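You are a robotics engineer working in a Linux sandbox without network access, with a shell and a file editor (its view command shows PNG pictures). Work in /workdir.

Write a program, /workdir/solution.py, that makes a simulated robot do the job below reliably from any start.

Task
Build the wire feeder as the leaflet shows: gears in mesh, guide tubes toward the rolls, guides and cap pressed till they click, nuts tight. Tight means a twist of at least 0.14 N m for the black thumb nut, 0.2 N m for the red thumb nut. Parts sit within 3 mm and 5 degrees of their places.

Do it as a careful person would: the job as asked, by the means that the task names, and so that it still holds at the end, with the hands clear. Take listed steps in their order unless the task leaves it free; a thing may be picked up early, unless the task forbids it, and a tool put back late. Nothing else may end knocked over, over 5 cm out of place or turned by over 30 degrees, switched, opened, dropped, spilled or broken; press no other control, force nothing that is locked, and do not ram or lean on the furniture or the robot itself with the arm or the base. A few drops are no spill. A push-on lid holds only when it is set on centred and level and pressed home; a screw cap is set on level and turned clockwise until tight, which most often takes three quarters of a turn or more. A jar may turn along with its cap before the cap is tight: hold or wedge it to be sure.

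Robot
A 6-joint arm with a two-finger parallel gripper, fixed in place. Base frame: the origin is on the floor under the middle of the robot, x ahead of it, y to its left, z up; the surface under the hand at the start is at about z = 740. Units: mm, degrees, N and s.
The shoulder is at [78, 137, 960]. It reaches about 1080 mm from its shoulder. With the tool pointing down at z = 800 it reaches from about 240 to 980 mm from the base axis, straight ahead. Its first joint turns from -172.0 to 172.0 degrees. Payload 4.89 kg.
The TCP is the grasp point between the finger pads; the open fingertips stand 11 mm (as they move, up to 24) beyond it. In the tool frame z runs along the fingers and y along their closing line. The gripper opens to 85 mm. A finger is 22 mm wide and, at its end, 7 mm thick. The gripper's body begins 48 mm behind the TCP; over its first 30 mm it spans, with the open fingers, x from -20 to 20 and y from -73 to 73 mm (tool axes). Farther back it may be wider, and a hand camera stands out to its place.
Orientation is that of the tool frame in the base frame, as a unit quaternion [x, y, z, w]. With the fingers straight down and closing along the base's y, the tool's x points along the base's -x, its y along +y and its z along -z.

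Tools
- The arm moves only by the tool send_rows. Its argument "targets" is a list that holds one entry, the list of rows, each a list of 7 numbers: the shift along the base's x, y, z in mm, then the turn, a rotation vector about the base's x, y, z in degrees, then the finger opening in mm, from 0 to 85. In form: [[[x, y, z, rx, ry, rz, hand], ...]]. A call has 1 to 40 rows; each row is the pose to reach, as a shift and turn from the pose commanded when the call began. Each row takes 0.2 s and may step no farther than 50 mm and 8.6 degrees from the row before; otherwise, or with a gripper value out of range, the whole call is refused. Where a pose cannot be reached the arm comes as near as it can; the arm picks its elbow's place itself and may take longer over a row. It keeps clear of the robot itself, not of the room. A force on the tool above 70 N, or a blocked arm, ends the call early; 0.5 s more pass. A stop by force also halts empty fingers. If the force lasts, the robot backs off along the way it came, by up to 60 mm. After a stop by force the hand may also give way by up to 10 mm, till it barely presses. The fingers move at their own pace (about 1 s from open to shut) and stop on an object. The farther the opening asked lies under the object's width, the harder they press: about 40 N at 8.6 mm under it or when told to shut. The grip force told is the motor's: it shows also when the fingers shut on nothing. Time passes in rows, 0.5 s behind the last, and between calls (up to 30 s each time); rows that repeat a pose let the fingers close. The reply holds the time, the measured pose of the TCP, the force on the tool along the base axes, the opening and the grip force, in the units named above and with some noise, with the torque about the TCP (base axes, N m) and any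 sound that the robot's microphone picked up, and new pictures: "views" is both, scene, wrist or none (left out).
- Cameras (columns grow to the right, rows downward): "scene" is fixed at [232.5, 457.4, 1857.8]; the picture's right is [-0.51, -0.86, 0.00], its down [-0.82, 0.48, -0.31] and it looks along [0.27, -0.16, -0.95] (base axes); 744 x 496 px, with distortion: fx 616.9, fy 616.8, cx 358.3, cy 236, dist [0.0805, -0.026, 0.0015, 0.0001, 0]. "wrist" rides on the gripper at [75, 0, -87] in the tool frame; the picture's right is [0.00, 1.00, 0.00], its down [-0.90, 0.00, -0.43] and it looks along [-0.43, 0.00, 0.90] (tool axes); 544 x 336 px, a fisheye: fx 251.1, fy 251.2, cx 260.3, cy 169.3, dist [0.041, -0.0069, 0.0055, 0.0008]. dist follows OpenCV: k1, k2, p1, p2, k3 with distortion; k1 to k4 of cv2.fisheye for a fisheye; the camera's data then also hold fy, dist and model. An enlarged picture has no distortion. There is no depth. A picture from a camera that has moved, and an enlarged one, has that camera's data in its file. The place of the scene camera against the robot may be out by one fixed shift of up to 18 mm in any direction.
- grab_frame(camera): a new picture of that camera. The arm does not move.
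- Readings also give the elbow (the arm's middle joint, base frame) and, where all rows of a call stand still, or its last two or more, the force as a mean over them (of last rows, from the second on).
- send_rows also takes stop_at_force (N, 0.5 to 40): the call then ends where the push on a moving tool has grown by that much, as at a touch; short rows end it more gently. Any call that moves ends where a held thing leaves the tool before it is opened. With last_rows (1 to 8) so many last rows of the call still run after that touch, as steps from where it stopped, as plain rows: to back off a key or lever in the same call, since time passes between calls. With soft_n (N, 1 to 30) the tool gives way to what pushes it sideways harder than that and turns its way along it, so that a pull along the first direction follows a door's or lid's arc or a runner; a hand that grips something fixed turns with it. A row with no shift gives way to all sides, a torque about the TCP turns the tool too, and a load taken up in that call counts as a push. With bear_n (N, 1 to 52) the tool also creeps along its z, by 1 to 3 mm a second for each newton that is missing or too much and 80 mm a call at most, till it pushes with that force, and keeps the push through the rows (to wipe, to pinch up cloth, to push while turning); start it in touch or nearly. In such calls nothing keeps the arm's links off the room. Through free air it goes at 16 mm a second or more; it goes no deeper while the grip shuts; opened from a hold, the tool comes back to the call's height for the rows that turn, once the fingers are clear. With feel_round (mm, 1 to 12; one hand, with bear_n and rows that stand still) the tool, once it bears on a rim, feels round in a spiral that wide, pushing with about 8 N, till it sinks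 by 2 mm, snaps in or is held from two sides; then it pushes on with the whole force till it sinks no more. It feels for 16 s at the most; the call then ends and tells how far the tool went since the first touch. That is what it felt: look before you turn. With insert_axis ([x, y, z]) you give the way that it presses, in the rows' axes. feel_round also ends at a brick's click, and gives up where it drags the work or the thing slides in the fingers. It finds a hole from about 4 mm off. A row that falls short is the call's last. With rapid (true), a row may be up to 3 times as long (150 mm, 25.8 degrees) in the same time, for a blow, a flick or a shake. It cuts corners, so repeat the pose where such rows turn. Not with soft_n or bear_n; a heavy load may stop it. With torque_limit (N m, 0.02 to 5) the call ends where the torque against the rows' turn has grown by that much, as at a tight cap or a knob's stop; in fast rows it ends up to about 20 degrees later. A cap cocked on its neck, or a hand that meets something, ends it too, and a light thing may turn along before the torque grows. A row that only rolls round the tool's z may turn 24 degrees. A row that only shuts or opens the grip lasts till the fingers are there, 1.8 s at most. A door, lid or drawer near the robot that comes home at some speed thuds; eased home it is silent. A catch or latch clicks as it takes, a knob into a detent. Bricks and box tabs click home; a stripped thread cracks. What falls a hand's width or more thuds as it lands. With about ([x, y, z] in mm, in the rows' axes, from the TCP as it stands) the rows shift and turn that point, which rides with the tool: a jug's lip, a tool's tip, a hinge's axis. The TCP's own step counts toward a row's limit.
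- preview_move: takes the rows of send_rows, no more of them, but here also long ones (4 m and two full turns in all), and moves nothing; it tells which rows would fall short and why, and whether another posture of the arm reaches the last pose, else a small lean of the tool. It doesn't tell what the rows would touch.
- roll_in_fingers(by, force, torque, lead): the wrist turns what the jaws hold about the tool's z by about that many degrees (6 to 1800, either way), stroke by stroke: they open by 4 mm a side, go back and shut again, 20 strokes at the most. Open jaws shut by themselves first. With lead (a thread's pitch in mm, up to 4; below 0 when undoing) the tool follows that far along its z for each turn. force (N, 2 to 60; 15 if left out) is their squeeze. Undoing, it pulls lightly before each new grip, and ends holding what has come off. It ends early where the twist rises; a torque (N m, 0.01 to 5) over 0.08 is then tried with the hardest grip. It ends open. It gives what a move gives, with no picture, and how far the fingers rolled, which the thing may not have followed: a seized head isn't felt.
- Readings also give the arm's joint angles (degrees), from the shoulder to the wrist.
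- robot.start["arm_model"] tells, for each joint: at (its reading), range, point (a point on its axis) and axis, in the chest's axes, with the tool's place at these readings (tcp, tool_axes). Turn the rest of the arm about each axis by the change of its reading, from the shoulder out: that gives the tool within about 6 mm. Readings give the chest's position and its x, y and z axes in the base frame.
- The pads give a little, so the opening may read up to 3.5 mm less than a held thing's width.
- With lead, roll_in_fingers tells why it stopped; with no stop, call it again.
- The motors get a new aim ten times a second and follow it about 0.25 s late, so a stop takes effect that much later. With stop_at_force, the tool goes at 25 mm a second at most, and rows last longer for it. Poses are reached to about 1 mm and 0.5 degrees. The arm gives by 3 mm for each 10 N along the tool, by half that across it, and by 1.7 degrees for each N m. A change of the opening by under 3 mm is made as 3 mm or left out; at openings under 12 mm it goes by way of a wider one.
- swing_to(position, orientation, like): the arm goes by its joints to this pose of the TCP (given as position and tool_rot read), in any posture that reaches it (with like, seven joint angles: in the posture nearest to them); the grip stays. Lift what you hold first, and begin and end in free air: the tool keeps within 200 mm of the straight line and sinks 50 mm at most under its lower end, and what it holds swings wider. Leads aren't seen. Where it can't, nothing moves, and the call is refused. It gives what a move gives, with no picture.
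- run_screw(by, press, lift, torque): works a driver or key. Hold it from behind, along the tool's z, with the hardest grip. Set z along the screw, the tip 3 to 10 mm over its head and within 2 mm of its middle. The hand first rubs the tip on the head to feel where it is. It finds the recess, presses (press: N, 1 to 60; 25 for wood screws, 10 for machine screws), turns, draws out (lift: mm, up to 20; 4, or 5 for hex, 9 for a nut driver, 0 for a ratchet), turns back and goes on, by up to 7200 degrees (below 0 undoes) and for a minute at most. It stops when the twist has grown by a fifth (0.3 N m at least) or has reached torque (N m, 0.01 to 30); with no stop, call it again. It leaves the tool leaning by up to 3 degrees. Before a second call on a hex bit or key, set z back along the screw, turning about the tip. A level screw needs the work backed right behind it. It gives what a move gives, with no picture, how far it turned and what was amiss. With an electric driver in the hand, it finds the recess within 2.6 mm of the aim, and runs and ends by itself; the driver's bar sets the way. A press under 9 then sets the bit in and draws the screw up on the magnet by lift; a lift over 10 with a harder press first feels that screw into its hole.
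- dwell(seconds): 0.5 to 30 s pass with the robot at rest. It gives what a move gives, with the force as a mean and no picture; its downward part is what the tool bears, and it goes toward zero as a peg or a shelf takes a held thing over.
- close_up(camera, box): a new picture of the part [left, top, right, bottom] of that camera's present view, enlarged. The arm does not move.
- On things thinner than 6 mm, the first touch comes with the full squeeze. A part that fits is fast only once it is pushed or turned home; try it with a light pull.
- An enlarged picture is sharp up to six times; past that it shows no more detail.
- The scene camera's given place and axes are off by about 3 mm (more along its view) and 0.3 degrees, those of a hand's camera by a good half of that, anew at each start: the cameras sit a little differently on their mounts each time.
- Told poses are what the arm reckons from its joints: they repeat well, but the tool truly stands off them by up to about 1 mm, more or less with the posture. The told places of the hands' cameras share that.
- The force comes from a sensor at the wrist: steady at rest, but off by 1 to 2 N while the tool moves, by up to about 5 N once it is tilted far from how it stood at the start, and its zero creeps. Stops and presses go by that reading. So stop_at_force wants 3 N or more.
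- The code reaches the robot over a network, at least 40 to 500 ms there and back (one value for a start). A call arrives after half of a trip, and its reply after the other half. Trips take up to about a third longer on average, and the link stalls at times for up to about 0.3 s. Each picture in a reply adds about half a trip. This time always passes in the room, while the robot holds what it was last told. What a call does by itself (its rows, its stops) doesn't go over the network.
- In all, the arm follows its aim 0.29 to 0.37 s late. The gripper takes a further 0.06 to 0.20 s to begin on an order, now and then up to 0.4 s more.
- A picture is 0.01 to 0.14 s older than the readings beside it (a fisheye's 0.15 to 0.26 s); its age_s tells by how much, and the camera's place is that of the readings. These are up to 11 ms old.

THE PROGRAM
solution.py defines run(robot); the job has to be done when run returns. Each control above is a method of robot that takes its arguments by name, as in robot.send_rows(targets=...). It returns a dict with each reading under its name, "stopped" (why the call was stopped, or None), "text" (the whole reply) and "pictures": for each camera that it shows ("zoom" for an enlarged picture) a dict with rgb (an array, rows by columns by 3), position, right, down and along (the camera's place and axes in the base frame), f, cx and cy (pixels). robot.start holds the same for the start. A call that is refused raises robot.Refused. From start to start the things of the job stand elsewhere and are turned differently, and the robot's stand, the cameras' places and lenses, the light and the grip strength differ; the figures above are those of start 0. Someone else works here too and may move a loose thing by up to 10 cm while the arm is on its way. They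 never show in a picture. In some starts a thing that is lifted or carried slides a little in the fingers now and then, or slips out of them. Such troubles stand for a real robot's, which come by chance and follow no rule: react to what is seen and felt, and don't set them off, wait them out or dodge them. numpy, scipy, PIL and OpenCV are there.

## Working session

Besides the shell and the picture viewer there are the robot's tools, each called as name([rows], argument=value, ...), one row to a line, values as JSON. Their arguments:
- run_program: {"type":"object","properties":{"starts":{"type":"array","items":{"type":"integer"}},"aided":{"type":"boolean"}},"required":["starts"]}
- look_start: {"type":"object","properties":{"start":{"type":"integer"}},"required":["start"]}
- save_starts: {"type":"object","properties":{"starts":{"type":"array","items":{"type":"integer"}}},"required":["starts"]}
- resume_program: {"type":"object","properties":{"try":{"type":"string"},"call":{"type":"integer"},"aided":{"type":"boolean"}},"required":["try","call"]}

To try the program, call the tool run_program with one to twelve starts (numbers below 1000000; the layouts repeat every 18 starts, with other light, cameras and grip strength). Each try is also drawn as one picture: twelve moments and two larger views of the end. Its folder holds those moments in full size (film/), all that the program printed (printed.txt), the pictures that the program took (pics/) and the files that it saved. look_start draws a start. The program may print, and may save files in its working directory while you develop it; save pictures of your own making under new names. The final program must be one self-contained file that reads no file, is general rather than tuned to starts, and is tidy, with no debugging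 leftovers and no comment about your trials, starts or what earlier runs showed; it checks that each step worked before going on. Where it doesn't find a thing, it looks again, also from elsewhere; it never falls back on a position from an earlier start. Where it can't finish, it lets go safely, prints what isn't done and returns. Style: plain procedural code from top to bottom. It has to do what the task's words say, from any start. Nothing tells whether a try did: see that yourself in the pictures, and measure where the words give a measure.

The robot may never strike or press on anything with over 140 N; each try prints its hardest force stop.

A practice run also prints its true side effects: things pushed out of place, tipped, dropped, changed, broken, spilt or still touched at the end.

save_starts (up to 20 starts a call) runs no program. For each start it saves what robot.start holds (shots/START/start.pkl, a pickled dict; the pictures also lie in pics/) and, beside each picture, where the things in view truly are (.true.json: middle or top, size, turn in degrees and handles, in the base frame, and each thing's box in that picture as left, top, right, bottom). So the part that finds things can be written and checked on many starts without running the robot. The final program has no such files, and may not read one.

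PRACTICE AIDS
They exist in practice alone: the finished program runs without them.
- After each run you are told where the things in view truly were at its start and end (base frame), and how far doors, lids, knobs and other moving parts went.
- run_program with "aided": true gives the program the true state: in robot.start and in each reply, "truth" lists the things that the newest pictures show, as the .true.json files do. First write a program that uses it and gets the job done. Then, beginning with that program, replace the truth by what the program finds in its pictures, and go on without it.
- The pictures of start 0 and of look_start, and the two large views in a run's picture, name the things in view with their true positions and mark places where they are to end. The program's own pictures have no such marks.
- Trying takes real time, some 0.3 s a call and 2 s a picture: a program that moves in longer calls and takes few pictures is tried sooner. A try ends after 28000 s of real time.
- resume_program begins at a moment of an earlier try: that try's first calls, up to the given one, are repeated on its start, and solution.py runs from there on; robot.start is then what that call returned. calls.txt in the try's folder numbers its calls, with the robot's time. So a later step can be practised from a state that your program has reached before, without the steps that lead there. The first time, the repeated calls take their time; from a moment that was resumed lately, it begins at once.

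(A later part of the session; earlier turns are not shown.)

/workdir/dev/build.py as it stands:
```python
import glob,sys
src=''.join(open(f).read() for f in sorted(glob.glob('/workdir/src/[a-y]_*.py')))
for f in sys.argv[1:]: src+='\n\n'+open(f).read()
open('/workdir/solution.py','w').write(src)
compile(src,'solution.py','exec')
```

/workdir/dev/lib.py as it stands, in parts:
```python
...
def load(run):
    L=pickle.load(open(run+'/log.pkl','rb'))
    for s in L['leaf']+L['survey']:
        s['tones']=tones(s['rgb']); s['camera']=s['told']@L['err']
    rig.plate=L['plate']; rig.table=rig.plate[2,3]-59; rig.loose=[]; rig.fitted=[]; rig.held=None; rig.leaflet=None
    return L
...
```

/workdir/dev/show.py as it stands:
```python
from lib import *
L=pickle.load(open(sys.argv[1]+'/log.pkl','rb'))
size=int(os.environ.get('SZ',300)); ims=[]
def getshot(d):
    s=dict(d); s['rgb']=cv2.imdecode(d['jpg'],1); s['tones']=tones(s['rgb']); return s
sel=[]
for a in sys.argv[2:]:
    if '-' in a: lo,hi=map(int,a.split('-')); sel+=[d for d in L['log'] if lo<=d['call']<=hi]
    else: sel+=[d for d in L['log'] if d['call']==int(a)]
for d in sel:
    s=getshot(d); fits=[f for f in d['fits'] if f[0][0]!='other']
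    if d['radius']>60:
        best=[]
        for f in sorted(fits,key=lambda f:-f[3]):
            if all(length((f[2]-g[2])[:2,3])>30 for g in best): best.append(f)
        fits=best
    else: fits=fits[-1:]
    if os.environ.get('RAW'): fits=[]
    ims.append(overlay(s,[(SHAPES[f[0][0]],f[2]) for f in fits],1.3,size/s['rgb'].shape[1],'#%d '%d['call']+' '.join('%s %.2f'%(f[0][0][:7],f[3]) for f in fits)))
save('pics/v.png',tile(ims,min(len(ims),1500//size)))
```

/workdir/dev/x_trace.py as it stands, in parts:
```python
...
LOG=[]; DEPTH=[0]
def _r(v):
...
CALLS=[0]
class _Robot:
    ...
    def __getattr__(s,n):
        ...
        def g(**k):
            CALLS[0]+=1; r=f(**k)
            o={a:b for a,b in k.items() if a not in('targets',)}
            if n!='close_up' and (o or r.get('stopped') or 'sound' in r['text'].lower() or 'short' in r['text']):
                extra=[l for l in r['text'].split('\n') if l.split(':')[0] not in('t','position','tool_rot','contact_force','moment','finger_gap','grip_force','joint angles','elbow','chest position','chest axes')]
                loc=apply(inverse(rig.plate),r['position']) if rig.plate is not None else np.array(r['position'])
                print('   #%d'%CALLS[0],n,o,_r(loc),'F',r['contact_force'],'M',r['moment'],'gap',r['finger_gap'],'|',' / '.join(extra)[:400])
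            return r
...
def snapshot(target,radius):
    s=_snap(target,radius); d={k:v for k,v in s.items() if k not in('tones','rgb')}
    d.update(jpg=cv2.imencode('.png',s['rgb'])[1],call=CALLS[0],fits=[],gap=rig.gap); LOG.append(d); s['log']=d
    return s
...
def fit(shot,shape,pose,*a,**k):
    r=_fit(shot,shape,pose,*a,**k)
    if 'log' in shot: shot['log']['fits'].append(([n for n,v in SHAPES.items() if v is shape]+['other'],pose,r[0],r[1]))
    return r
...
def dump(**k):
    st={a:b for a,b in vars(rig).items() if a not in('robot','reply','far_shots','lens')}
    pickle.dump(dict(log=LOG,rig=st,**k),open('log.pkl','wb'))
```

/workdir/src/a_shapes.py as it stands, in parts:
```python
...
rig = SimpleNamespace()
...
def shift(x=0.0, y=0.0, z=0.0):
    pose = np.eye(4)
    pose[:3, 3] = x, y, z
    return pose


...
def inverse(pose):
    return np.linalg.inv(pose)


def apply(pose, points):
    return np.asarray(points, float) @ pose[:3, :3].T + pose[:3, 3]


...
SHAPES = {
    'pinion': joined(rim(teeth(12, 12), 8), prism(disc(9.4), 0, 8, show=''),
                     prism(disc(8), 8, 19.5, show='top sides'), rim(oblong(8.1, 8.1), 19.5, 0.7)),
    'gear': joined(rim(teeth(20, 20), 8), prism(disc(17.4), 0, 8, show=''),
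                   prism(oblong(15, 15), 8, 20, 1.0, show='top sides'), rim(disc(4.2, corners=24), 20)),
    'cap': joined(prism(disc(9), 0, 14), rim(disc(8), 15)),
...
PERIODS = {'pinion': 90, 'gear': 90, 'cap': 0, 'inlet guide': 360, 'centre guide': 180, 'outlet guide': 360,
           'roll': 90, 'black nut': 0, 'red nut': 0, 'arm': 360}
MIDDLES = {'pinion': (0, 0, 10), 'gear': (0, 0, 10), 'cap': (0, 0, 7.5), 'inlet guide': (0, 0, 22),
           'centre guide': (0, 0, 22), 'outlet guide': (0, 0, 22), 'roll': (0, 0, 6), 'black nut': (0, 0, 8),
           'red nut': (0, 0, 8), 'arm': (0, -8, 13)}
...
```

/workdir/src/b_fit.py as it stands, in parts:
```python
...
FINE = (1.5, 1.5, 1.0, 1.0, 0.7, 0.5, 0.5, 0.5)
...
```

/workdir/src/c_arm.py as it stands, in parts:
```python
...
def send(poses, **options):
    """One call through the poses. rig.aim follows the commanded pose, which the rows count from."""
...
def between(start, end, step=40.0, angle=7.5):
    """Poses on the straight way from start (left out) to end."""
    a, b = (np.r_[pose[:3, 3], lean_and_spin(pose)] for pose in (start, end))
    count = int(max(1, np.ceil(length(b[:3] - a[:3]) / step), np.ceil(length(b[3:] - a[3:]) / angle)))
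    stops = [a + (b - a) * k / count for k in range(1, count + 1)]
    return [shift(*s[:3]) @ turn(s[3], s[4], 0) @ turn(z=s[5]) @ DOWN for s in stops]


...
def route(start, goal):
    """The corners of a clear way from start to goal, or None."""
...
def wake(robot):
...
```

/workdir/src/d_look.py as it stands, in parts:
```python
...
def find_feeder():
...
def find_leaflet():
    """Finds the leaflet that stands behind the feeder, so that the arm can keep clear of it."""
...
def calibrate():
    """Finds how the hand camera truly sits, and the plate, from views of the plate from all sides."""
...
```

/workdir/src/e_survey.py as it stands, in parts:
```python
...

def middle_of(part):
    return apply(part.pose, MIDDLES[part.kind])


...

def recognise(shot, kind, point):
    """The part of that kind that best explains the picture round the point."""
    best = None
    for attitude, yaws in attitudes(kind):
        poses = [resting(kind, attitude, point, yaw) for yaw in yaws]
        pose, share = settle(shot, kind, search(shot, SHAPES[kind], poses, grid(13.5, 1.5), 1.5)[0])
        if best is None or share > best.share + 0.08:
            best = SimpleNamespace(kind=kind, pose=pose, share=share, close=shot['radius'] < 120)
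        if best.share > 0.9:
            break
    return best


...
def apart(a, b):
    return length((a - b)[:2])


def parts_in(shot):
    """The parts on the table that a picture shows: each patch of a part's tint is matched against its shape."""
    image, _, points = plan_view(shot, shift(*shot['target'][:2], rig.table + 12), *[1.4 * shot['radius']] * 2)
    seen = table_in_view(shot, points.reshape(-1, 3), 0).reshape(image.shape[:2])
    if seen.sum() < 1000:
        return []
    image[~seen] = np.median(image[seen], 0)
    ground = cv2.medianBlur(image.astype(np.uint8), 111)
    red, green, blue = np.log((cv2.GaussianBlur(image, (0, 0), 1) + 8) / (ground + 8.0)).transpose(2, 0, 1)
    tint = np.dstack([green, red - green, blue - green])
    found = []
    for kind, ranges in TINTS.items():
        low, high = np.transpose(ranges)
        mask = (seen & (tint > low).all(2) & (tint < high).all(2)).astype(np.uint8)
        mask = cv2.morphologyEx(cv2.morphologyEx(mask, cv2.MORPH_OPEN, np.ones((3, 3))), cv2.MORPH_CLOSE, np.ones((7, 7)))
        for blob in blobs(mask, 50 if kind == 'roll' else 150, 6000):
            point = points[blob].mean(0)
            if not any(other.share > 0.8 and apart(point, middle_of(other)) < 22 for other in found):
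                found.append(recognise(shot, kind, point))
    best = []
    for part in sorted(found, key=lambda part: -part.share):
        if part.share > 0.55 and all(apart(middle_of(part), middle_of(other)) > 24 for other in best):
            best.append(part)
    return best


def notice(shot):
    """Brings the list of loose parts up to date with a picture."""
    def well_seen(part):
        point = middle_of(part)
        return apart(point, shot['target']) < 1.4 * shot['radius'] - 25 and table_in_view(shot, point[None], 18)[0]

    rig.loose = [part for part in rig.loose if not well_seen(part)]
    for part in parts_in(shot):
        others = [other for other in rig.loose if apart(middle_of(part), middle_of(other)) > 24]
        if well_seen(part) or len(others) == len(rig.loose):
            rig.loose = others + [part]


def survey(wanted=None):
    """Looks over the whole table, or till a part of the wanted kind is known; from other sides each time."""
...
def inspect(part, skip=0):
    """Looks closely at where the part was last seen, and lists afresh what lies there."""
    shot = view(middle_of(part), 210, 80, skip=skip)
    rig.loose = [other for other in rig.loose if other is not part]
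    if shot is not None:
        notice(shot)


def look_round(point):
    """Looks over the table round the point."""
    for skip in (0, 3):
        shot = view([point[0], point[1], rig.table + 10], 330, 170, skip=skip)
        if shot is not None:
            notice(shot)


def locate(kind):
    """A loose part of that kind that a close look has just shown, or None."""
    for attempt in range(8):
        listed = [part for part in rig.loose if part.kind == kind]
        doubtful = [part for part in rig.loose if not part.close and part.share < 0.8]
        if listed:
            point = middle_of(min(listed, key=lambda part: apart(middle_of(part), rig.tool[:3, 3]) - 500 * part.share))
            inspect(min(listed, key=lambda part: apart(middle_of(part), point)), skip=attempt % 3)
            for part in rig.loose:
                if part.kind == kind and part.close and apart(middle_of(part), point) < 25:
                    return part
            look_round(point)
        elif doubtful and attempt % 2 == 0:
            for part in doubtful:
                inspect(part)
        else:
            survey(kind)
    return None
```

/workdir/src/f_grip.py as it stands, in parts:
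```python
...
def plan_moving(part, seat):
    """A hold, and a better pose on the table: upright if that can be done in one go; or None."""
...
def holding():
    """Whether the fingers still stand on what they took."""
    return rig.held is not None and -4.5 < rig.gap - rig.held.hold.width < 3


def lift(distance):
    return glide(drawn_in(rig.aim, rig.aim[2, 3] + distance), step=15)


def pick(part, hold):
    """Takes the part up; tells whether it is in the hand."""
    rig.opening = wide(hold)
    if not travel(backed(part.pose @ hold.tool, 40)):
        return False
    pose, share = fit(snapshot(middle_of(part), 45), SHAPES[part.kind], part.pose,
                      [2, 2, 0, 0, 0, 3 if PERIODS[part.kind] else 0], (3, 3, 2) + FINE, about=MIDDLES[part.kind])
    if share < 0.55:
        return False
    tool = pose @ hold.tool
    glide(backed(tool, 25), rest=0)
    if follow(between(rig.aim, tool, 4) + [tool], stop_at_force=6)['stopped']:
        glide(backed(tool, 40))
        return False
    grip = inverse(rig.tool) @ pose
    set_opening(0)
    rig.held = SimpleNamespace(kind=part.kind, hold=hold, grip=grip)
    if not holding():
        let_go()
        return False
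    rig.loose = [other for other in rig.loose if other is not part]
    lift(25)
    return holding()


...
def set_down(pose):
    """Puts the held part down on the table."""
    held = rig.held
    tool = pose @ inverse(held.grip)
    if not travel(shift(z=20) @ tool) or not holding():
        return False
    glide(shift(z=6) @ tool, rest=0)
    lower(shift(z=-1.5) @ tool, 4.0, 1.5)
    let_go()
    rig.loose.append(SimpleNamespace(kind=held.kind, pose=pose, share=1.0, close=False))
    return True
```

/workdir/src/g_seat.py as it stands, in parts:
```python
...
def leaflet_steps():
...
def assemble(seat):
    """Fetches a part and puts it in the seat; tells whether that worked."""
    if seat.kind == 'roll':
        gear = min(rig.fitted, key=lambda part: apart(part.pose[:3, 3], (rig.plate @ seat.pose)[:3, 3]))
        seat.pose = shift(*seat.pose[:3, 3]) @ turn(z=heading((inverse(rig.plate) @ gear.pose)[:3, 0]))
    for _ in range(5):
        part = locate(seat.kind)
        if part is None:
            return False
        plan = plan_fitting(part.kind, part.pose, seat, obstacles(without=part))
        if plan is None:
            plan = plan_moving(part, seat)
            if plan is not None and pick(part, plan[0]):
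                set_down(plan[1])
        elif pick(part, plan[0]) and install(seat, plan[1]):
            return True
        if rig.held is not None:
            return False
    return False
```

View /workdir/pics/v.png

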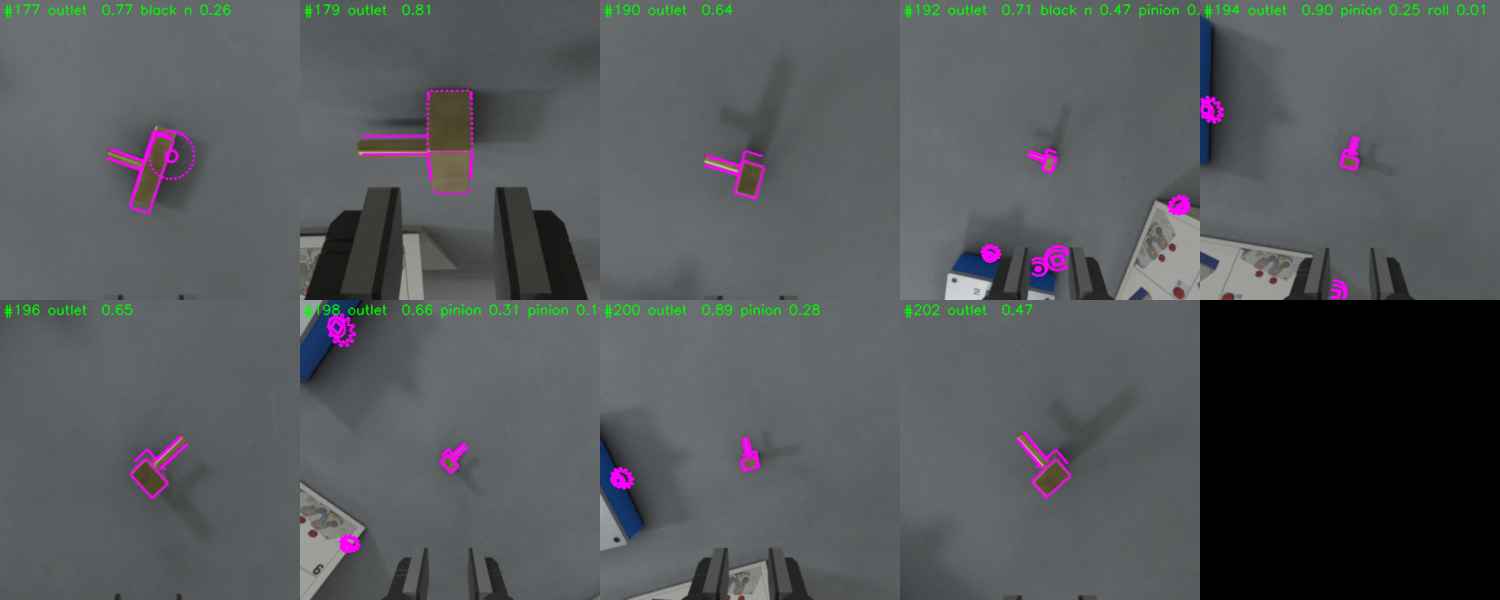

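```bash
cd /workdir && python3 - <<'E'
s=open('src/e_survey.py').read()
s=s.replace('''def parts_in(shot):
    """The parts on the table that a picture shows: each patch of a part's tint is matched against its shape."""''','''def parts_in(shot, known):
    """The parts on the table, apart from the known ones: each patch of a part's tint is matched against its shape."""''')
s=s.replace('''            if not any(other.share > 0.8 and apart(point, middle_of(other)) < 22 for other in found):''','''            explained = known + [other for other in found if other.share > 0.8]
            if all(apart(point, middle_of(other)) > 24 for other in explained):''')
s=s.replace("> 24 for other in best):","> 24 for other in known + best):")
s=s.replace('''    rig.loose = [part for part in rig.loose if not well_seen(part)]
    for part in parts_in(shot):
''','''    known = [part for part in rig.loose if part.close and well_seen(part) and still_there(shot, part)[1] > 0.6]
    rig.loose = known + [part for part in rig.loose if not well_seen(part)]
    for part in parts_in(shot, known):
''')
s=s.replace('''def recognise(''','''def still_there(shot, part):
    """Refines the pose of a known part; also gives the share of its edges that the picture confirms."""
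    spread = [2, 2, 0, 0, 0, 3 if PERIODS[part.kind] else 0]
    return fit(shot, SHAPES[part.kind], part.pose, spread, (3, 3, 2) + FINE, about=MIDDLES[part.kind])


def recognise(''')
old=s[s.index("def locate"):]
s=s.replace(old,'''def locate(kind):
    """A loose part of that kind that a close look has shown, or None."""
    for attempt in range(10):
        listed = [part for part in rig.loose if part.kind == kind]
        alike = [part for part in rig.loose if not part.close and (part.share < 0.7 or {kind, part.kind} == BLACK)]
        if listed:
            part = min(listed, key=lambda part: apart(middle_of(part), rig.tool[:3, 3]) - 2000 * part.close)
            if part.close:
                return part
            inspect(part, skip=attempt % 3)
            if not any(other.close and apart(middle_of(other), middle_of(part)) < 25 for other in rig.loose):
                look_round(middle_of(part))
        elif alike:
            inspect(min(alike, key=lambda part: part.share - ({kind, part.kind} == BLACK)))
        else:
            survey(kind)
    return None
''')
s=s.replace("def middle_of","BLACK = {'pinion', 'black nut'}\n\n\ndef middle_of",1)
open('src/e_survey.py','w').write(s)
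s=open('src/f_grip.py').read()
s=s.replace('''    pose, share = fit(snapshot(middle_of(part), 45), SHAPES[part.kind], part.pose,
                      [2, 2, 0, 0, 0, 3 if PERIODS[part.kind] else 0], (3, 3, 2) + FINE, about=MIDDLES[part.kind])
    if share < 0.55:
        return False
''','''    pose, share = still_there(snapshot(middle_of(part), 45), part)
    part.close = False
    if share < 0.55:
        return False
''').replace("pose=pose, share=1.0, close=False))","pose=pose, share=1.0, close=True))")
open('src/f_grip.py','w').write(s)
s=open('dev/x_trace.py').read()
s=s.replace("'chest position','chest axes')]","'chest position','chest axes') and not l.startswith('joints allow')]\n                extra=[l.split(';')[0].replace('the force on the tool changed by as much as was asked','force') for l in extra]")
s=s.replace("if n!='close_up' and (o or","if n!='close_up' and ((o and o!={'stop_at_force':6}) or")
s+='''
STATES={}
def keep():
    st={a:b for a,b in vars(rig).items() if a not in('robot','reply','far_shots','lens')}
    st['lens']={a:b for a,b in rig.lens.items() if a!='rgb'}
    STATES[CALLS[0]]=pickle.dumps(st)
def restore(robot,blob,call):
    import base64
    vars(rig).update(pickle.loads(base64.b64decode(blob))); rig.lens['rgb']=np.zeros((336,544,3),np.uint8)
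    rig.robot=_Robot(robot); CALLS[0]=call; rig.reply=dict(t=0,contact_force=[0,0,0],text='')
'''
s=s.replace("dict(log=LOG,rig=st,**k)","dict(log=LOG,rig=st,states=STATES,**k)")
open('dev/x_trace.py','w').write(s)
E
cat > dev/x_main.py <<'E'
def run(robot):
    wake(_Robot(robot))
    try:
        if find_feeder() and find_leaflet() and calibrate():
            print(_r(rig.plate),_r(rig.mount_error))
            survey(); print([(p.kind,round(p.share,2)) for p in rig.loose])
            for seat in leaflet_steps()[:9]:
                keep()
                if not assemble(seat): break
            keep()
    finally: dump(); print(list(STATES))
E
cat > dev/resume.py <<'E'
import sys,pickle,base64,subprocess
run,call,body=sys.argv[1],int(sys.argv[2]),sys.argv[3]
S=pickle.load(open('runs/%s/log.pkl'%run,'rb'))['states']
open('dev/x_state.py','w').write('BLOB=%r\nCALL=%d\n'%(base64.b64encode(S[call]),call))
subprocess.run(['python3','dev/build.py','dev/x_trace.py','dev/x_state.py',body])
E
python3 dev/build.py dev/x_trace.py dev/x_main.py
```

```text
(no output)
```

run_program(starts=[4])

```text
start 4: the program ran to its end; ended at 318 s after 161 calls; force stops 0; side effects: feeder outlet is still touched; picture: runs/012_start4/film.png
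truly, at the start (base frame, mm): black pinion middle [857.0, 245.0, 750.0], turned 176.0 degrees; cream gear middle [571.0, -84.0, 750.0], turned -52.0 degrees; steel feed roll middle [672.0, -393.0, 746.0], turned -56.0 degrees; green pressure arm middle [684.0, -496.0, 753.0], turned -140.0 degrees; cream gear middle [613.0, 340.0, 750.0], turned 33.0 degrees; steel feed roll middle [783.0, -302.0, 746.0], turned -149.0 degrees; green pressure arm middle [505.0, -186.0, 753.0], turned 169.0 degrees; black thumb nut middle [697.0, -313.0, 748.0], turned 71.0 degrees; red thumb nut middle [899.0, -288.0, 748.0], turned 143.0 degrees; black thumb nut middle [836.0, -364.0, 748.0], turned -131.0 degrees; red thumb nut middle [768.0, -464.0, 748.0], turned 178.0 degrees; white inlet guide middle [789.0, 130.0, 749.0], turned 165.0 degrees; blue centre guide middle [542.0, 103.0, 749.0], turned 101.0 degrees; brass outlet guide middle [738.0, 194.0, 749.0], turned 87.0 degrees; yellow shaft cap middle [577.0, -10.0, 747.0], turned 6.0 degrees; wire feeder body middle [725.0, -108.0, 783.0], turned -90.0 degrees
truly, at the end (base frame, mm): steel feed roll middle [672.0, -393.0, 746.0], turned -56.0 degrees; green pressure arm middle [684.0, -496.0, 753.0], turned -140.0 degrees; steel feed roll middle [783.0, -302.0, 746.0], turned -149.0 degrees; black thumb nut middle [697.0, -313.0, 748.0], turned 71.0 degrees; red thumb nut middle [899.0, -288.0, 748.0], turned 143.0 degrees; black thumb nut middle [836.0, -364.0, 748.0], turned -131.0 degrees; red thumb nut middle [768.0, -464.0, 748.0], turned 178.0 degrees; brass outlet guide middle [736.0, 194.0, 759.0], turned 1.0 degrees; wire feeder body middle [724.0, -108.0, 783.0], turned -90.0 degrees; leaflet middle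 [1017.0, -24.0, 873.0], turned -86.0 degrees
ng  -> (<width=12 lean=0>,P(803.9 114.8 739.5|0.0 0.0 140.0)) 
#104 t212  pick  -> True 
   #107 send_rows {'stop_at_force': 4.0} [-185.9 68.1 -12.9] F [-1.3, -0.1, -1.5] M [0.07, -0.23, -0.08] gap 12.1 | 
#107 t219   lower  -> -0.21 
#109 t222  set_down  -> True 
#109 t222  locate (inlet guide) -> <kind=inlet guide pose=P(803.9 114.8 739.5|0.0 0.0 140.0) share=1.00 close=True> 
#115 t231  pick  -> True 
    grip change [0.3 -0.2 -0.0] [0.0 0.9 -0.5] share 0.75 gap 12.1
   #120 send_rows {'stop_at_force': 5.0} [-78.7 -11.7 47.2] F [1.4, -1.0, 3.0] M [-0.03, -0.12, 0.05] gap 12.1 | 
#120 t241   lower  -> 2.00 
   #121 send_rows {'bear_n': 25} [-78.5 -11.2 45.4] F [-1.5, 1.8, 23.1] M [-0.07, 0.14, -0.02] gap 12.1 | mean force: [-2.57, 0.51, 21.74] / heard: snap
    seat inlet guide P(-0.0 0.1 0.7|0.4 -0.1 -0.2) share 0.65
#124 t248  install  -> True 
#124 t248 assemble  -> True 
#126 t251   inspect (<kind=centre guide pose=P(563.5 106.8 748.5|74.1 -61.1 -61.1) share=0.90 close=False>) -> None 
#126 t251  locate (centre guide) -> <kind=centre guide pose=P(520.5 98.5 748.5|63.6 77.4 77.4) share=0.90 close=True> 
#126 t251  plan_moving  -> (<width=12 lean=0>,P(544.0 94.4 739.5|0.0 0.0 -20.0)) 
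#132 t261  pick  -> True 
   #135 send_rows {'stop_at_force': 4.0} [-197.6 -174.3 -11.0] F [-1.0, 1.4, 4.4] M [-0.05, -0.05, 0.15] gap 12.1 | 
#135 t269   lower  -> 1.34 
#137 t272  set_down  -> True 
#137 t272  locate (centre guide) -> <kind=centre guide pose=P(544.0 94.4 739.5|0.0 0.0 -20.0) share=1.00 close=True> 
#144 t286  pick  -> True 
    grip change [0.8 -0.3 0.0] [-0.1 0.1 -0.0] share 0.83 gap 12.1
   #148 send_rows {'stop_at_force': 5.0} [-0.4 -11.9 55.0] F [-1.1, 0.4, -0.7] M [-0.07, -0.14, 0.0] gap 12.1 | stopped in row 4: force
#148 t293   lower  -> 9.41 
   #149 send_rows {'bear_n': 25} [-0.6 -12.0 49.1] F [-9.6, 3.9, 25.0] M [0.03, 0.07, 0.01] gap 12.1 | mean force: [-7.83, 3.06, 20.43] / heard: snap
    seat centre guide P(0.0 0.1 -0.5|-0.4 -0.3 0.2) share 0.84
#152 t300  install  -> True 
#152 t300 assemble  -> True 
#154 t303   inspect (<kind=outlet guide pose=P(764.4 202.9 748.5|68.0 -71.2 -71.2) share=0.65 close=False>) -> None 
#154 t303  locate (outlet guide) -> <kind=outlet guide pose=P(764.6 203.2 748.5|68.1 -71.1 -71.1) share=0.80 close=True> 
#154 t303  plan_moving  -> (<width=12 lean=0>,P(743.8 194.7 739.5|0.0 0.0 180.0)) 
#160 t314  pick  -> True 
#161 t318  set_down  -> False 
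#161 t318 assemble  -> False 
[33, 52, 67, 82, 96, 124, 152, 161]
```

```bash
cd /workdir && tail -5 runs/012_start4/calls.txt | cut -c1-400; ls runs/012_start4/film | tail -4
```

```text
157 308.0 s send_rows
158 310.4 s send_rows
159 312.2 s send_rows
160 313.6 s send_rows
161 318.3 s send_rows
08_198s.png
09_236s.png
10_280s.png
11_318s.png
```

View /workdir/runs/012_start4/film.png

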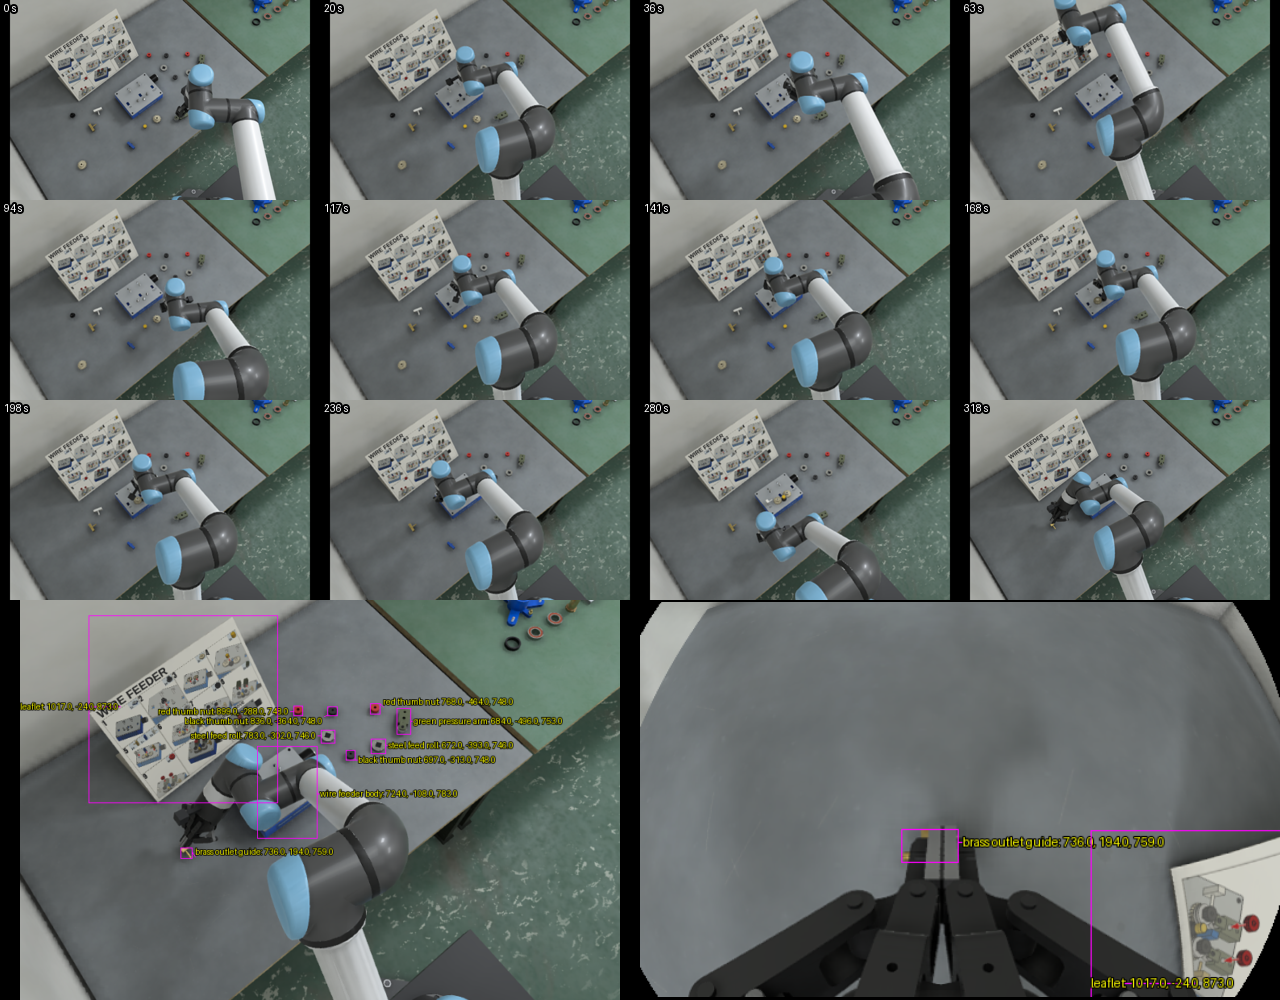

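```bash
cd /workdir && python3 - <<'E'
import pickle
L=pickle.load(open('runs/012_start4/log.pkl','rb'))
print([(d['call'],d['radius']) for d in L['log']])
E
SZ=370 python3 dev/show.py runs/012_start4 46 52 61 67 87 92 96 118 124 146 152 156
```

```text
[(2, 230), (4, 230), (6, 300), (9, 100), (11, 100), (13, 100), (15, 100), (17, 100), (19, 100), (21, 100), (23, 230), (25, 230), (27, 230), (29, 230), (31, 230), (33, 230), (35, 80), (37, 80), (39, 80), (41, 45), (47, 42), (52, 50), (54, 80), (56, 45), (62, 42), (67, 50), (69, 80), (71, 45), (77, 42), (82, 50), (84, 45), (90, 42), (96, 50), (98, 80), (100, 45), (111, 45), (118, 42), (124, 50), (126, 80), (128, 45), (140, 45), (146, 42), (152, 50), (154, 80), (156, 45)]
```

```bash
cd /workdir && SZ=370 python3 dev/show.py runs/012_start4 47 52 62 84 90 96 111 118 124 140 146 152
```

```text
(no output)
```

View /workdir/pics/v.png

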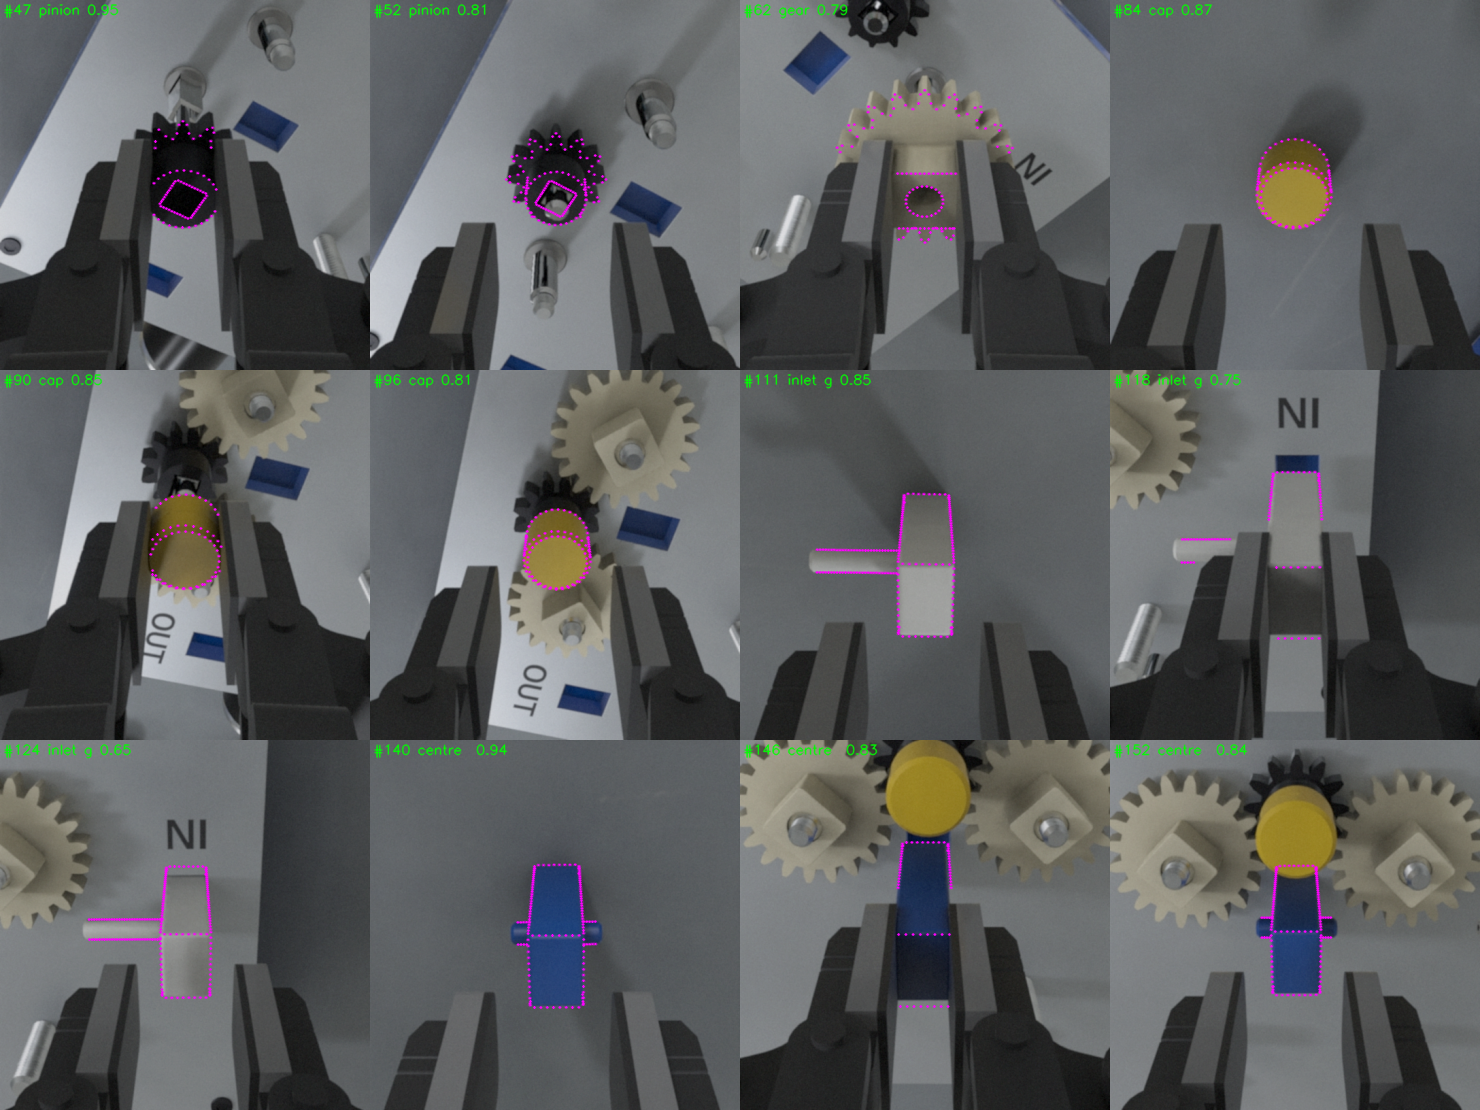

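```bash
cd /workdir && cat > dev/x_r1.py <<'E'
def run(robot):
    restore(robot,BLOB,CALL)
    try:
        for seat in leaflet_steps()[6:9]:
            keep()
            if not assemble(seat): break
        keep()
    finally: dump(); print(list(STATES))
E
python3 dev/resume.py 012_start4 152 dev/x_r1.py
```

```text
(no output)
```

resume_program(try="012_start4", call=152)

```text
start 4: the program ran to its end; ended at 319 s after 9 calls; force stops 0; side effects: feeder outlet is still touched; picture: runs/013_start4/film.png
truly, at the start (base frame, mm): black pinion middle [857.0, 245.0, 750.0], turned 176.0 degrees; cream gear middle [571.0, -84.0, 750.0], turned -52.0 degrees; steel feed roll middle [672.0, -393.0, 746.0], turned -56.0 degrees; green pressure arm middle [684.0, -496.0, 753.0], turned -140.0 degrees; cream gear middle [613.0, 340.0, 750.0], turned 33.0 degrees; steel feed roll middle [783.0, -302.0, 746.0], turned -149.0 degrees; green pressure arm middle [505.0, -186.0, 753.0], turned 169.0 degrees; black thumb nut middle [697.0, -313.0, 748.0], turned 71.0 degrees; red thumb nut middle [899.0, -288.0, 748.0], turned 143.0 degrees; black thumb nut middle [836.0, -364.0, 748.0], turned -131.0 degrees; red thumb nut middle [768.0, -464.0, 748.0], turned 178.0 degrees; white inlet guide middle [789.0, 130.0, 749.0], turned 165.0 degrees; blue centre guide middle [542.0, 103.0, 749.0], turned 101.0 degrees; brass outlet guide middle [738.0, 194.0, 749.0], turned 87.0 degrees; yellow shaft cap middle [577.0, -10.0, 747.0], turned 6.0 degrees; wire feeder body middle [725.0, -108.0, 783.0], turned -90.0 degrees
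truly, at the end (base frame, mm): steel feed roll middle [672.0, -393.0, 746.0], turned -56.0 degrees; green pressure arm middle [684.0, -496.0, 753.0], turned -140.0 degrees; steel feed roll middle [783.0, -302.0, 746.0], turned -149.0 degrees; black thumb nut middle [697.0, -313.0, 748.0], turned 71.0 degrees; red thumb nut middle [899.0, -288.0, 748.0], turned 143.0 degrees; black thumb nut middle [836.0, -364.0, 748.0], turned -131.0 degrees; red thumb nut middle [768.0, -464.0, 748.0], turned 178.0 degrees; brass outlet guide middle [736.0, 191.0, 759.0], turned 5.0 degrees; wire feeder body middle [724.0, -108.0, 783.0], turned -90.0 degrees; leaflet middle [1017.0, -24.0, 873.0], turned -86.0 degrees
#154 t303   inspect (<kind=outlet guide pose=P(764.4 202.9 748.5|68.0 -71.2 -71.2) share=0.65 close=False>) -> None 
#154 t303  locate (outlet guide) -> <kind=outlet guide pose=P(764.6 203.2 748.5|68.1 -71.1 -71.1) share=0.79 close=True> 
#154 t303  plan_moving  -> (<width=12 lean=0>,P(743.8 194.7 739.5|0.0 0.0 180.0)) 
#160 t314  pick  -> True 
   #161 send_rows {} [-261.6 20.6 10.4] F [-2.1, -0.7, -2.4] M [0.37, -0.19, -0.2] gap 0.0 | mean force: [-2.39, -0.61, 0.15] / stopped in row 19: the held thing left the tool
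#161 t319  set_down  -> False 
#161 t319 assemble  -> False 
[152, 161]
```

```bash
cd /workdir && cat > dev/x_r2.py <<'E'
def run(robot):
    restore(robot,BLOB,CALL)
    try:
        seat=leaflet_steps()[6]
        part=locate(seat.kind); hold,pose=plan_moving(part,seat)
        pick(part,hold)
        goal=shift(z=20)@pose@inverse(rig.held.grip)
        way=route(rig.aim,goal); print([_r(w) for w in way])
        poses=[p for a,b in zip([rig.aim]+way,way) for p in between(a,b)]
        for k in range(0,len(poses),3):
            s=snapshot(apply(rig.tool@rig.held.grip,MIDDLES[part.kind]),50)
            s['log']['fits'].append(([part.kind],None,s['tool']@rig.held.grip,0))
            r=send(poses[k:k+3]+[poses[k:k+3][-1]]); print(k,_r(rig.tool),rig.gap,r['grip_force'],r['contact_force'])
        s=snapshot(apply(rig.tool@rig.held.grip,MIDDLES[part.kind]),50)
        s['log']['fits'].append(([part.kind],None,s['tool']@rig.held.grip,0))
    finally: dump(); print(list(STATES))
E
python3 dev/resume.py 012_start4 152 dev/x_r2.py
```

```text
(no output)
```

resume_program(try="012_start4", call=152)

```text
start 4: the program ran to its end; ended at 325 s after 21 calls; force stops 0; side effects: feeder outlet is still touched; picture: runs/014_start4/film.png
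truly, at the start (base frame, mm): black pinion middle [857.0, 245.0, 750.0], turned 176.0 degrees; cream gear middle [571.0, -84.0, 750.0], turned -52.0 degrees; steel feed roll middle [672.0, -393.0, 746.0], turned -56.0 degrees; green pressure arm middle [684.0, -496.0, 753.0], turned -140.0 degrees; cream gear middle [613.0, 340.0, 750.0], turned 33.0 degrees; steel feed roll middle [783.0, -302.0, 746.0], turned -149.0 degrees; green pressure arm middle [505.0, -186.0, 753.0], turned 169.0 degrees; black thumb nut middle [697.0, -313.0, 748.0], turned 71.0 degrees; red thumb nut middle [899.0, -288.0, 748.0], turned 143.0 degrees; black thumb nut middle [836.0, -364.0, 748.0], turned -131.0 degrees; red thumb nut middle [768.0, -464.0, 748.0], turned 178.0 degrees; white inlet guide middle [789.0, 130.0, 749.0], turned 165.0 degrees; blue centre guide middle [542.0, 103.0, 749.0], turned 101.0 degrees; brass outlet guide middle [738.0, 194.0, 749.0], turned 87.0 degrees; yellow shaft cap middle [577.0, -10.0, 747.0], turned 6.0 degrees; wire feeder body middle [725.0, -108.0, 783.0], turned -90.0 degrees
truly, at the end (base frame, mm): steel feed roll middle [672.0, -393.0, 746.0], turned -56.0 degrees; green pressure arm middle [684.0, -496.0, 753.0], turned -140.0 degrees; steel feed roll middle [783.0, -302.0, 746.0], turned -149.0 degrees; black thumb nut middle [697.0, -313.0, 748.0], turned 71.0 degrees; red thumb nut middle [899.0, -288.0, 748.0], turned 143.0 degrees; black thumb nut middle [836.0, -364.0, 748.0], turned -131.0 degrees; red thumb nut middle [768.0, -464.0, 748.0], turned 178.0 degrees; brass outlet guide middle [732.0, 195.0, 785.0], turned 0.0 degrees; wire feeder body middle [724.0, -108.0, 783.0], turned -90.0 degrees; leaflet middle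 [1017.0, -24.0, 873.0], turned -86.0 degrees
#154 t303  inspect (<kind=outlet guide pose=P(764.4 202.9 748.5|68.0 -71.2 -71.2) share=0.65 close=False>) -> None 
#154 t303 locate (outlet guide) -> <kind=outlet guide pose=P(764.6 203.2 748.5|68.2 -71.0 -71.0) share=0.67 close=True> 
#154 t303 plan_moving  -> (<width=12 lean=0>,P(743.8 194.7 739.5|0.0 0.0 180.0)) 
#160 t314 pick  -> True 
['P(716.3 205.3 799.5|2.7 135.0 -1.1)', 'P(743.4 176.6 807.5|-100.9 -101.1 -41.9)', 'P(743.4 176.6 807.5|-100.9 -101.1 -41.9)']
0 P(720.3 201.5 800.7|17.6 140.5 11.7) 12.1 30.7 [-1.0, 2.5, -1.0]
3 P(725.7 195.5 802.3|41.1 146.5 29.2) 12.1 30.9 [-1.9, 0.9, -1.1]
6 P(730.4 189.9 804.3|68.2 150.2 43.9) 12.1 30.8 [-1.8, 0.5, -2.1]
9 P(736.2 183.8 805.7|-90.2 -138.0 -50.1) 12.1 30.6 [-1.9, -0.6, -2.8]
12 P(741.3 178.5 807.1|-99.0 -110.1 -45.1) 12.1 31.0 [-1.0, -0.5, -3.3]
15 P(743.0 177.1 807.7|-100.7 -101.4 -41.9) 12.1 30.8 [-1.7, -1.1, -3.5]
[]
```

```bash
cd /workdir && SZ=300 python3 dev/show.py runs/014_start4 155-190
```

```text
(no output)
```

View /workdir/pics/v.png

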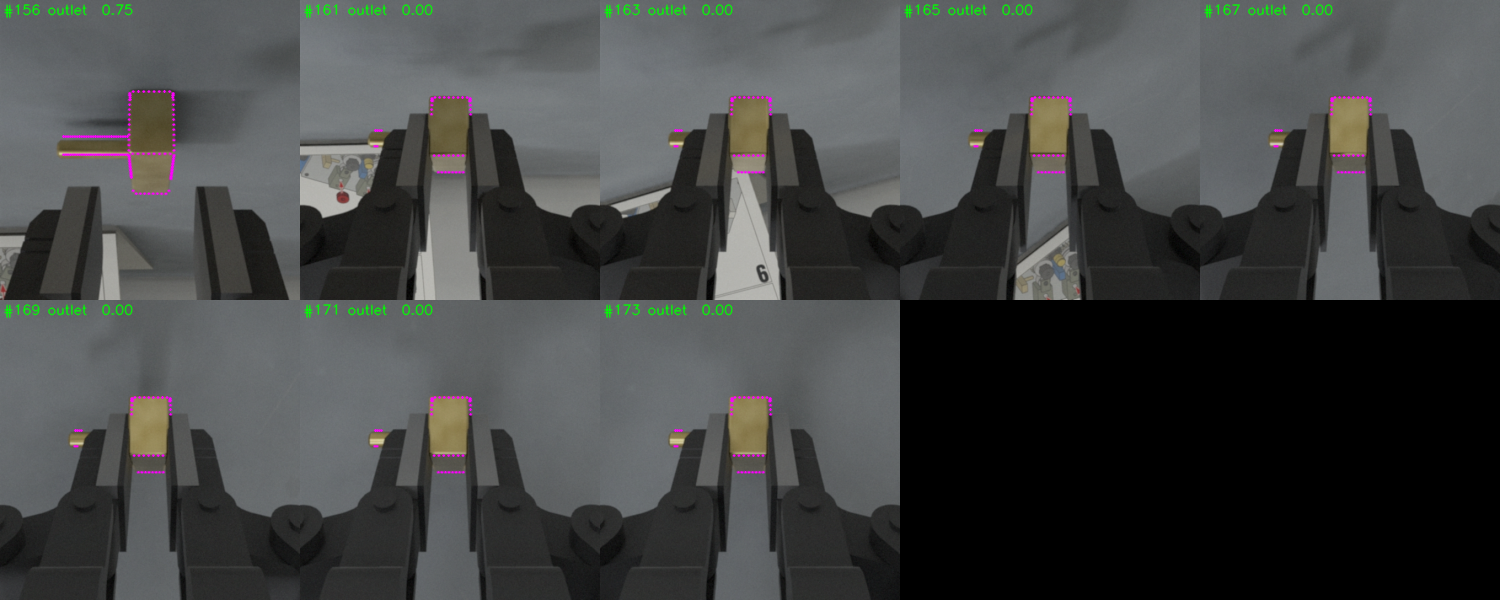

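```bash
cd /workdir && python3 - <<'E'
s=open('src/g_seat.py').read()
s=s.replace('''        if rig.held is not None:
            return False
''','''        if rig.held is not None and not holding():
            point = apply(rig.tool @ rig.held.grip, MIDDLES[rig.held.kind])
            rig.held = None
            lift(50)
            look_round(point)
        if rig.held is not None:
            return False
''')
open('src/g_seat.py','w').write(s)
E
python3 dev/resume.py 012_start4 152 dev/x_r1.py
```

```text
(no output)
```

resume_program(try="012_start4", call=152)

```text
start 4: the program ran to its end; ended at 409 s after 57 calls; force stops 0; side effects: none; picture: runs/015_start4/film.png
truly, at the start (base frame, mm): black pinion middle [857.0, 245.0, 750.0], turned 176.0 degrees; cream gear middle [571.0, -84.0, 750.0], turned -52.0 degrees; steel feed roll middle [672.0, -393.0, 746.0], turned -56.0 degrees; green pressure arm middle [684.0, -496.0, 753.0], turned -140.0 degrees; cream gear middle [613.0, 340.0, 750.0], turned 33.0 degrees; steel feed roll middle [783.0, -302.0, 746.0], turned -149.0 degrees; green pressure arm middle [505.0, -186.0, 753.0], turned 169.0 degrees; black thumb nut middle [697.0, -313.0, 748.0], turned 71.0 degrees; red thumb nut middle [899.0, -288.0, 748.0], turned 143.0 degrees; black thumb nut middle [836.0, -364.0, 748.0], turned -131.0 degrees; red thumb nut middle [768.0, -464.0, 748.0], turned 178.0 degrees; white inlet guide middle [789.0, 130.0, 749.0], turned 165.0 degrees; blue centre guide middle [542.0, 103.0, 749.0], turned 101.0 degrees; brass outlet guide middle [738.0, 194.0, 749.0], turned 87.0 degrees; yellow shaft cap middle [577.0, -10.0, 747.0], turned 6.0 degrees; wire feeder body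 middle [725.0, -108.0, 783.0], turned -90.0 degrees
truly, at the end (base frame, mm): black pinion middle [680.0, -85.0, 810.0], turned 89.0 degrees; cream gear middle [693.0, -55.0, 810.0], turned -45.0 degrees; steel feed roll middle [693.0, -115.0, 814.0], turned -44.0 degrees; green pressure arm middle [684.0, -496.0, 753.0], turned -140.0 degrees; cream gear middle [693.0, -115.0, 810.0], turned -44.0 degrees; steel feed roll middle [693.0, -54.0, 814.0], turned -135.0 degrees; green pressure arm middle [505.0, -186.0, 753.0], turned 169.0 degrees; black thumb nut middle [697.0, -313.0, 748.0], turned 71.0 degrees; black thumb nut middle [836.0, -364.0, 748.0], turned -131.0 degrees; red thumb nut middle [768.0, -464.0, 748.0], turned 178.0 degrees; white inlet guide middle [712.0, -18.0, 812.0], turned -90.0 degrees; blue centre guide middle [712.0, -85.0, 812.0], turned -90.0 degrees; brass outlet guide middle [730.0, -153.0, 807.0], turned -92.0 degrees; yellow shaft cap middle [680.0, -85.0, 827.0], turned -9.0 degrees; wire feeder body middle [724.0, -108.0, 783.0], turned -90.0 degrees; leaflet middle [1017.0, -24.0, 873.0], turned -86.0 degrees
#154 t303   inspect (<kind=outlet guide pose=P(764.4 202.9 748.5|68.0 -71.2 -71.2) share=0.65 close=False>) -> None 
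#154 t303  locate (outlet guide) -> <kind=outlet guide pose=P(764.7 203.1 748.5|68.0 -71.2 -71.2) share=0.78 close=True> 
#154 t303  plan_moving  -> (<width=12 lean=0>,P(743.8 194.7 739.5|0.0 0.0 180.0)) 
#160 t314  pick  -> True 
   #163 send_rows {'stop_at_force': 4.0} [-261.6 19.8 -12.1] F [-1.9, -1.4, -3.6] M [0.34, -0.21, -0.18] gap 12.1 | 
#163 t321   lower  -> 0.40 
#165 t325  set_down  -> True 
#165 t325  locate (outlet guide) -> <kind=outlet guide pose=P(743.8 194.7 739.5|0.0 0.0 180.0) share=1.00 close=True> 
#172 t338  pick  -> True 
    grip change [-0.3 -0.1 0.0] [0.0 0.1 -1.7] share 0.95 gap 12.1
   #176 send_rows {'stop_at_force': 5.0} [77.1 -12.9 53.6] F [-1.3, 0.2, 0.1] M [-0.09, -0.23, 0.03] gap 12.1 | stopped in row 5: force
#176 t346   lower  -> 8.62 
   #177 send_rows {'bear_n': 25} [77.8 -9.1 50.8] F [3.6, 1.9, 23.5] M [-0.02, -0.12, 0.03] gap 12.1 | mean force: [0.68, 1.86, 19.99]
    seat outlet guide P(-0.1 -0.0 -1.3|0.0 -0.5 -2.7) share 0.26
#180 t354  install  -> True 
#180 t354 assemble  -> True 
#180 t354  locate (roll) -> <kind=roll pose=P(782.1 -302.1 739.5|0.0 0.0 31.4) share=0.77 close=True> 
#186 t366  pick  -> True 
    grip change [0.9 0.5 0.0] [-0.0 -0.4 -0.2] share 0.37 gap 36.9
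   #190 send_rows {'stop_at_force': 5.0} [-28.4 -31.0 37.6] F [-0.7, 0.1, 0.4] M [-0.01, -0.22, 0.02] gap 36.9 | stopped in row 10: force
#190 t374   lower  -> 4.62 
   #191 send_rows {'bear_n': 12, 'feel_round': 2} [-29.3 -29.9 37.5] F [-1.2, -0.7, -0.2] M [-0.03, -0.09, 0.01] gap 36.9 | mean force: [-0.59, -0.45, 6.59] / the tool went since the first touch: [1.3, 0.8, 0.0] / stopped in row 5: it sank and bears again, or is held from two sides
    seat roll P(0.2 0.1 -0.1|0.0 0.0 -0.4) share 0.93
#194 t383  install  -> True 
#194 t383 assemble  -> True 
#196 t387   inspect (<kind=roll pose=P(672.0 -394.2 739.5|0.0 0.0 35.9) share=0.73 close=False>) -> None 
#196 t387  locate (roll) -> <kind=roll pose=P(671.2 -394.4 739.5|0.0 0.0 31.8) share=0.73 close=True> 
#202 t398  pick  -> True 
    grip change [0.8 -0.4 -0.0] [-0.0 -0.9 0.2] share 0.86 gap 36.9
   #206 send_rows {'stop_at_force': 5.0} [31.2 -31.0 33.9] F [-0.7, -0.4, 1.7] M [0.09, -0.11, 0.01] gap 36.9 | 
#206 t406   lower  -> 1.00 
    seat roll P(-0.2 0.0 0.6|-0.0 -0.1 0.4) share 0.90
#209 t409  install  -> True 
#209 t409 assemble  -> True 
[152, 180, 194, 209]
```

```bash
cd /workdir && SZ=370 python3 dev/show.py runs/015_start4 166-209
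```

```text
(no output)
```

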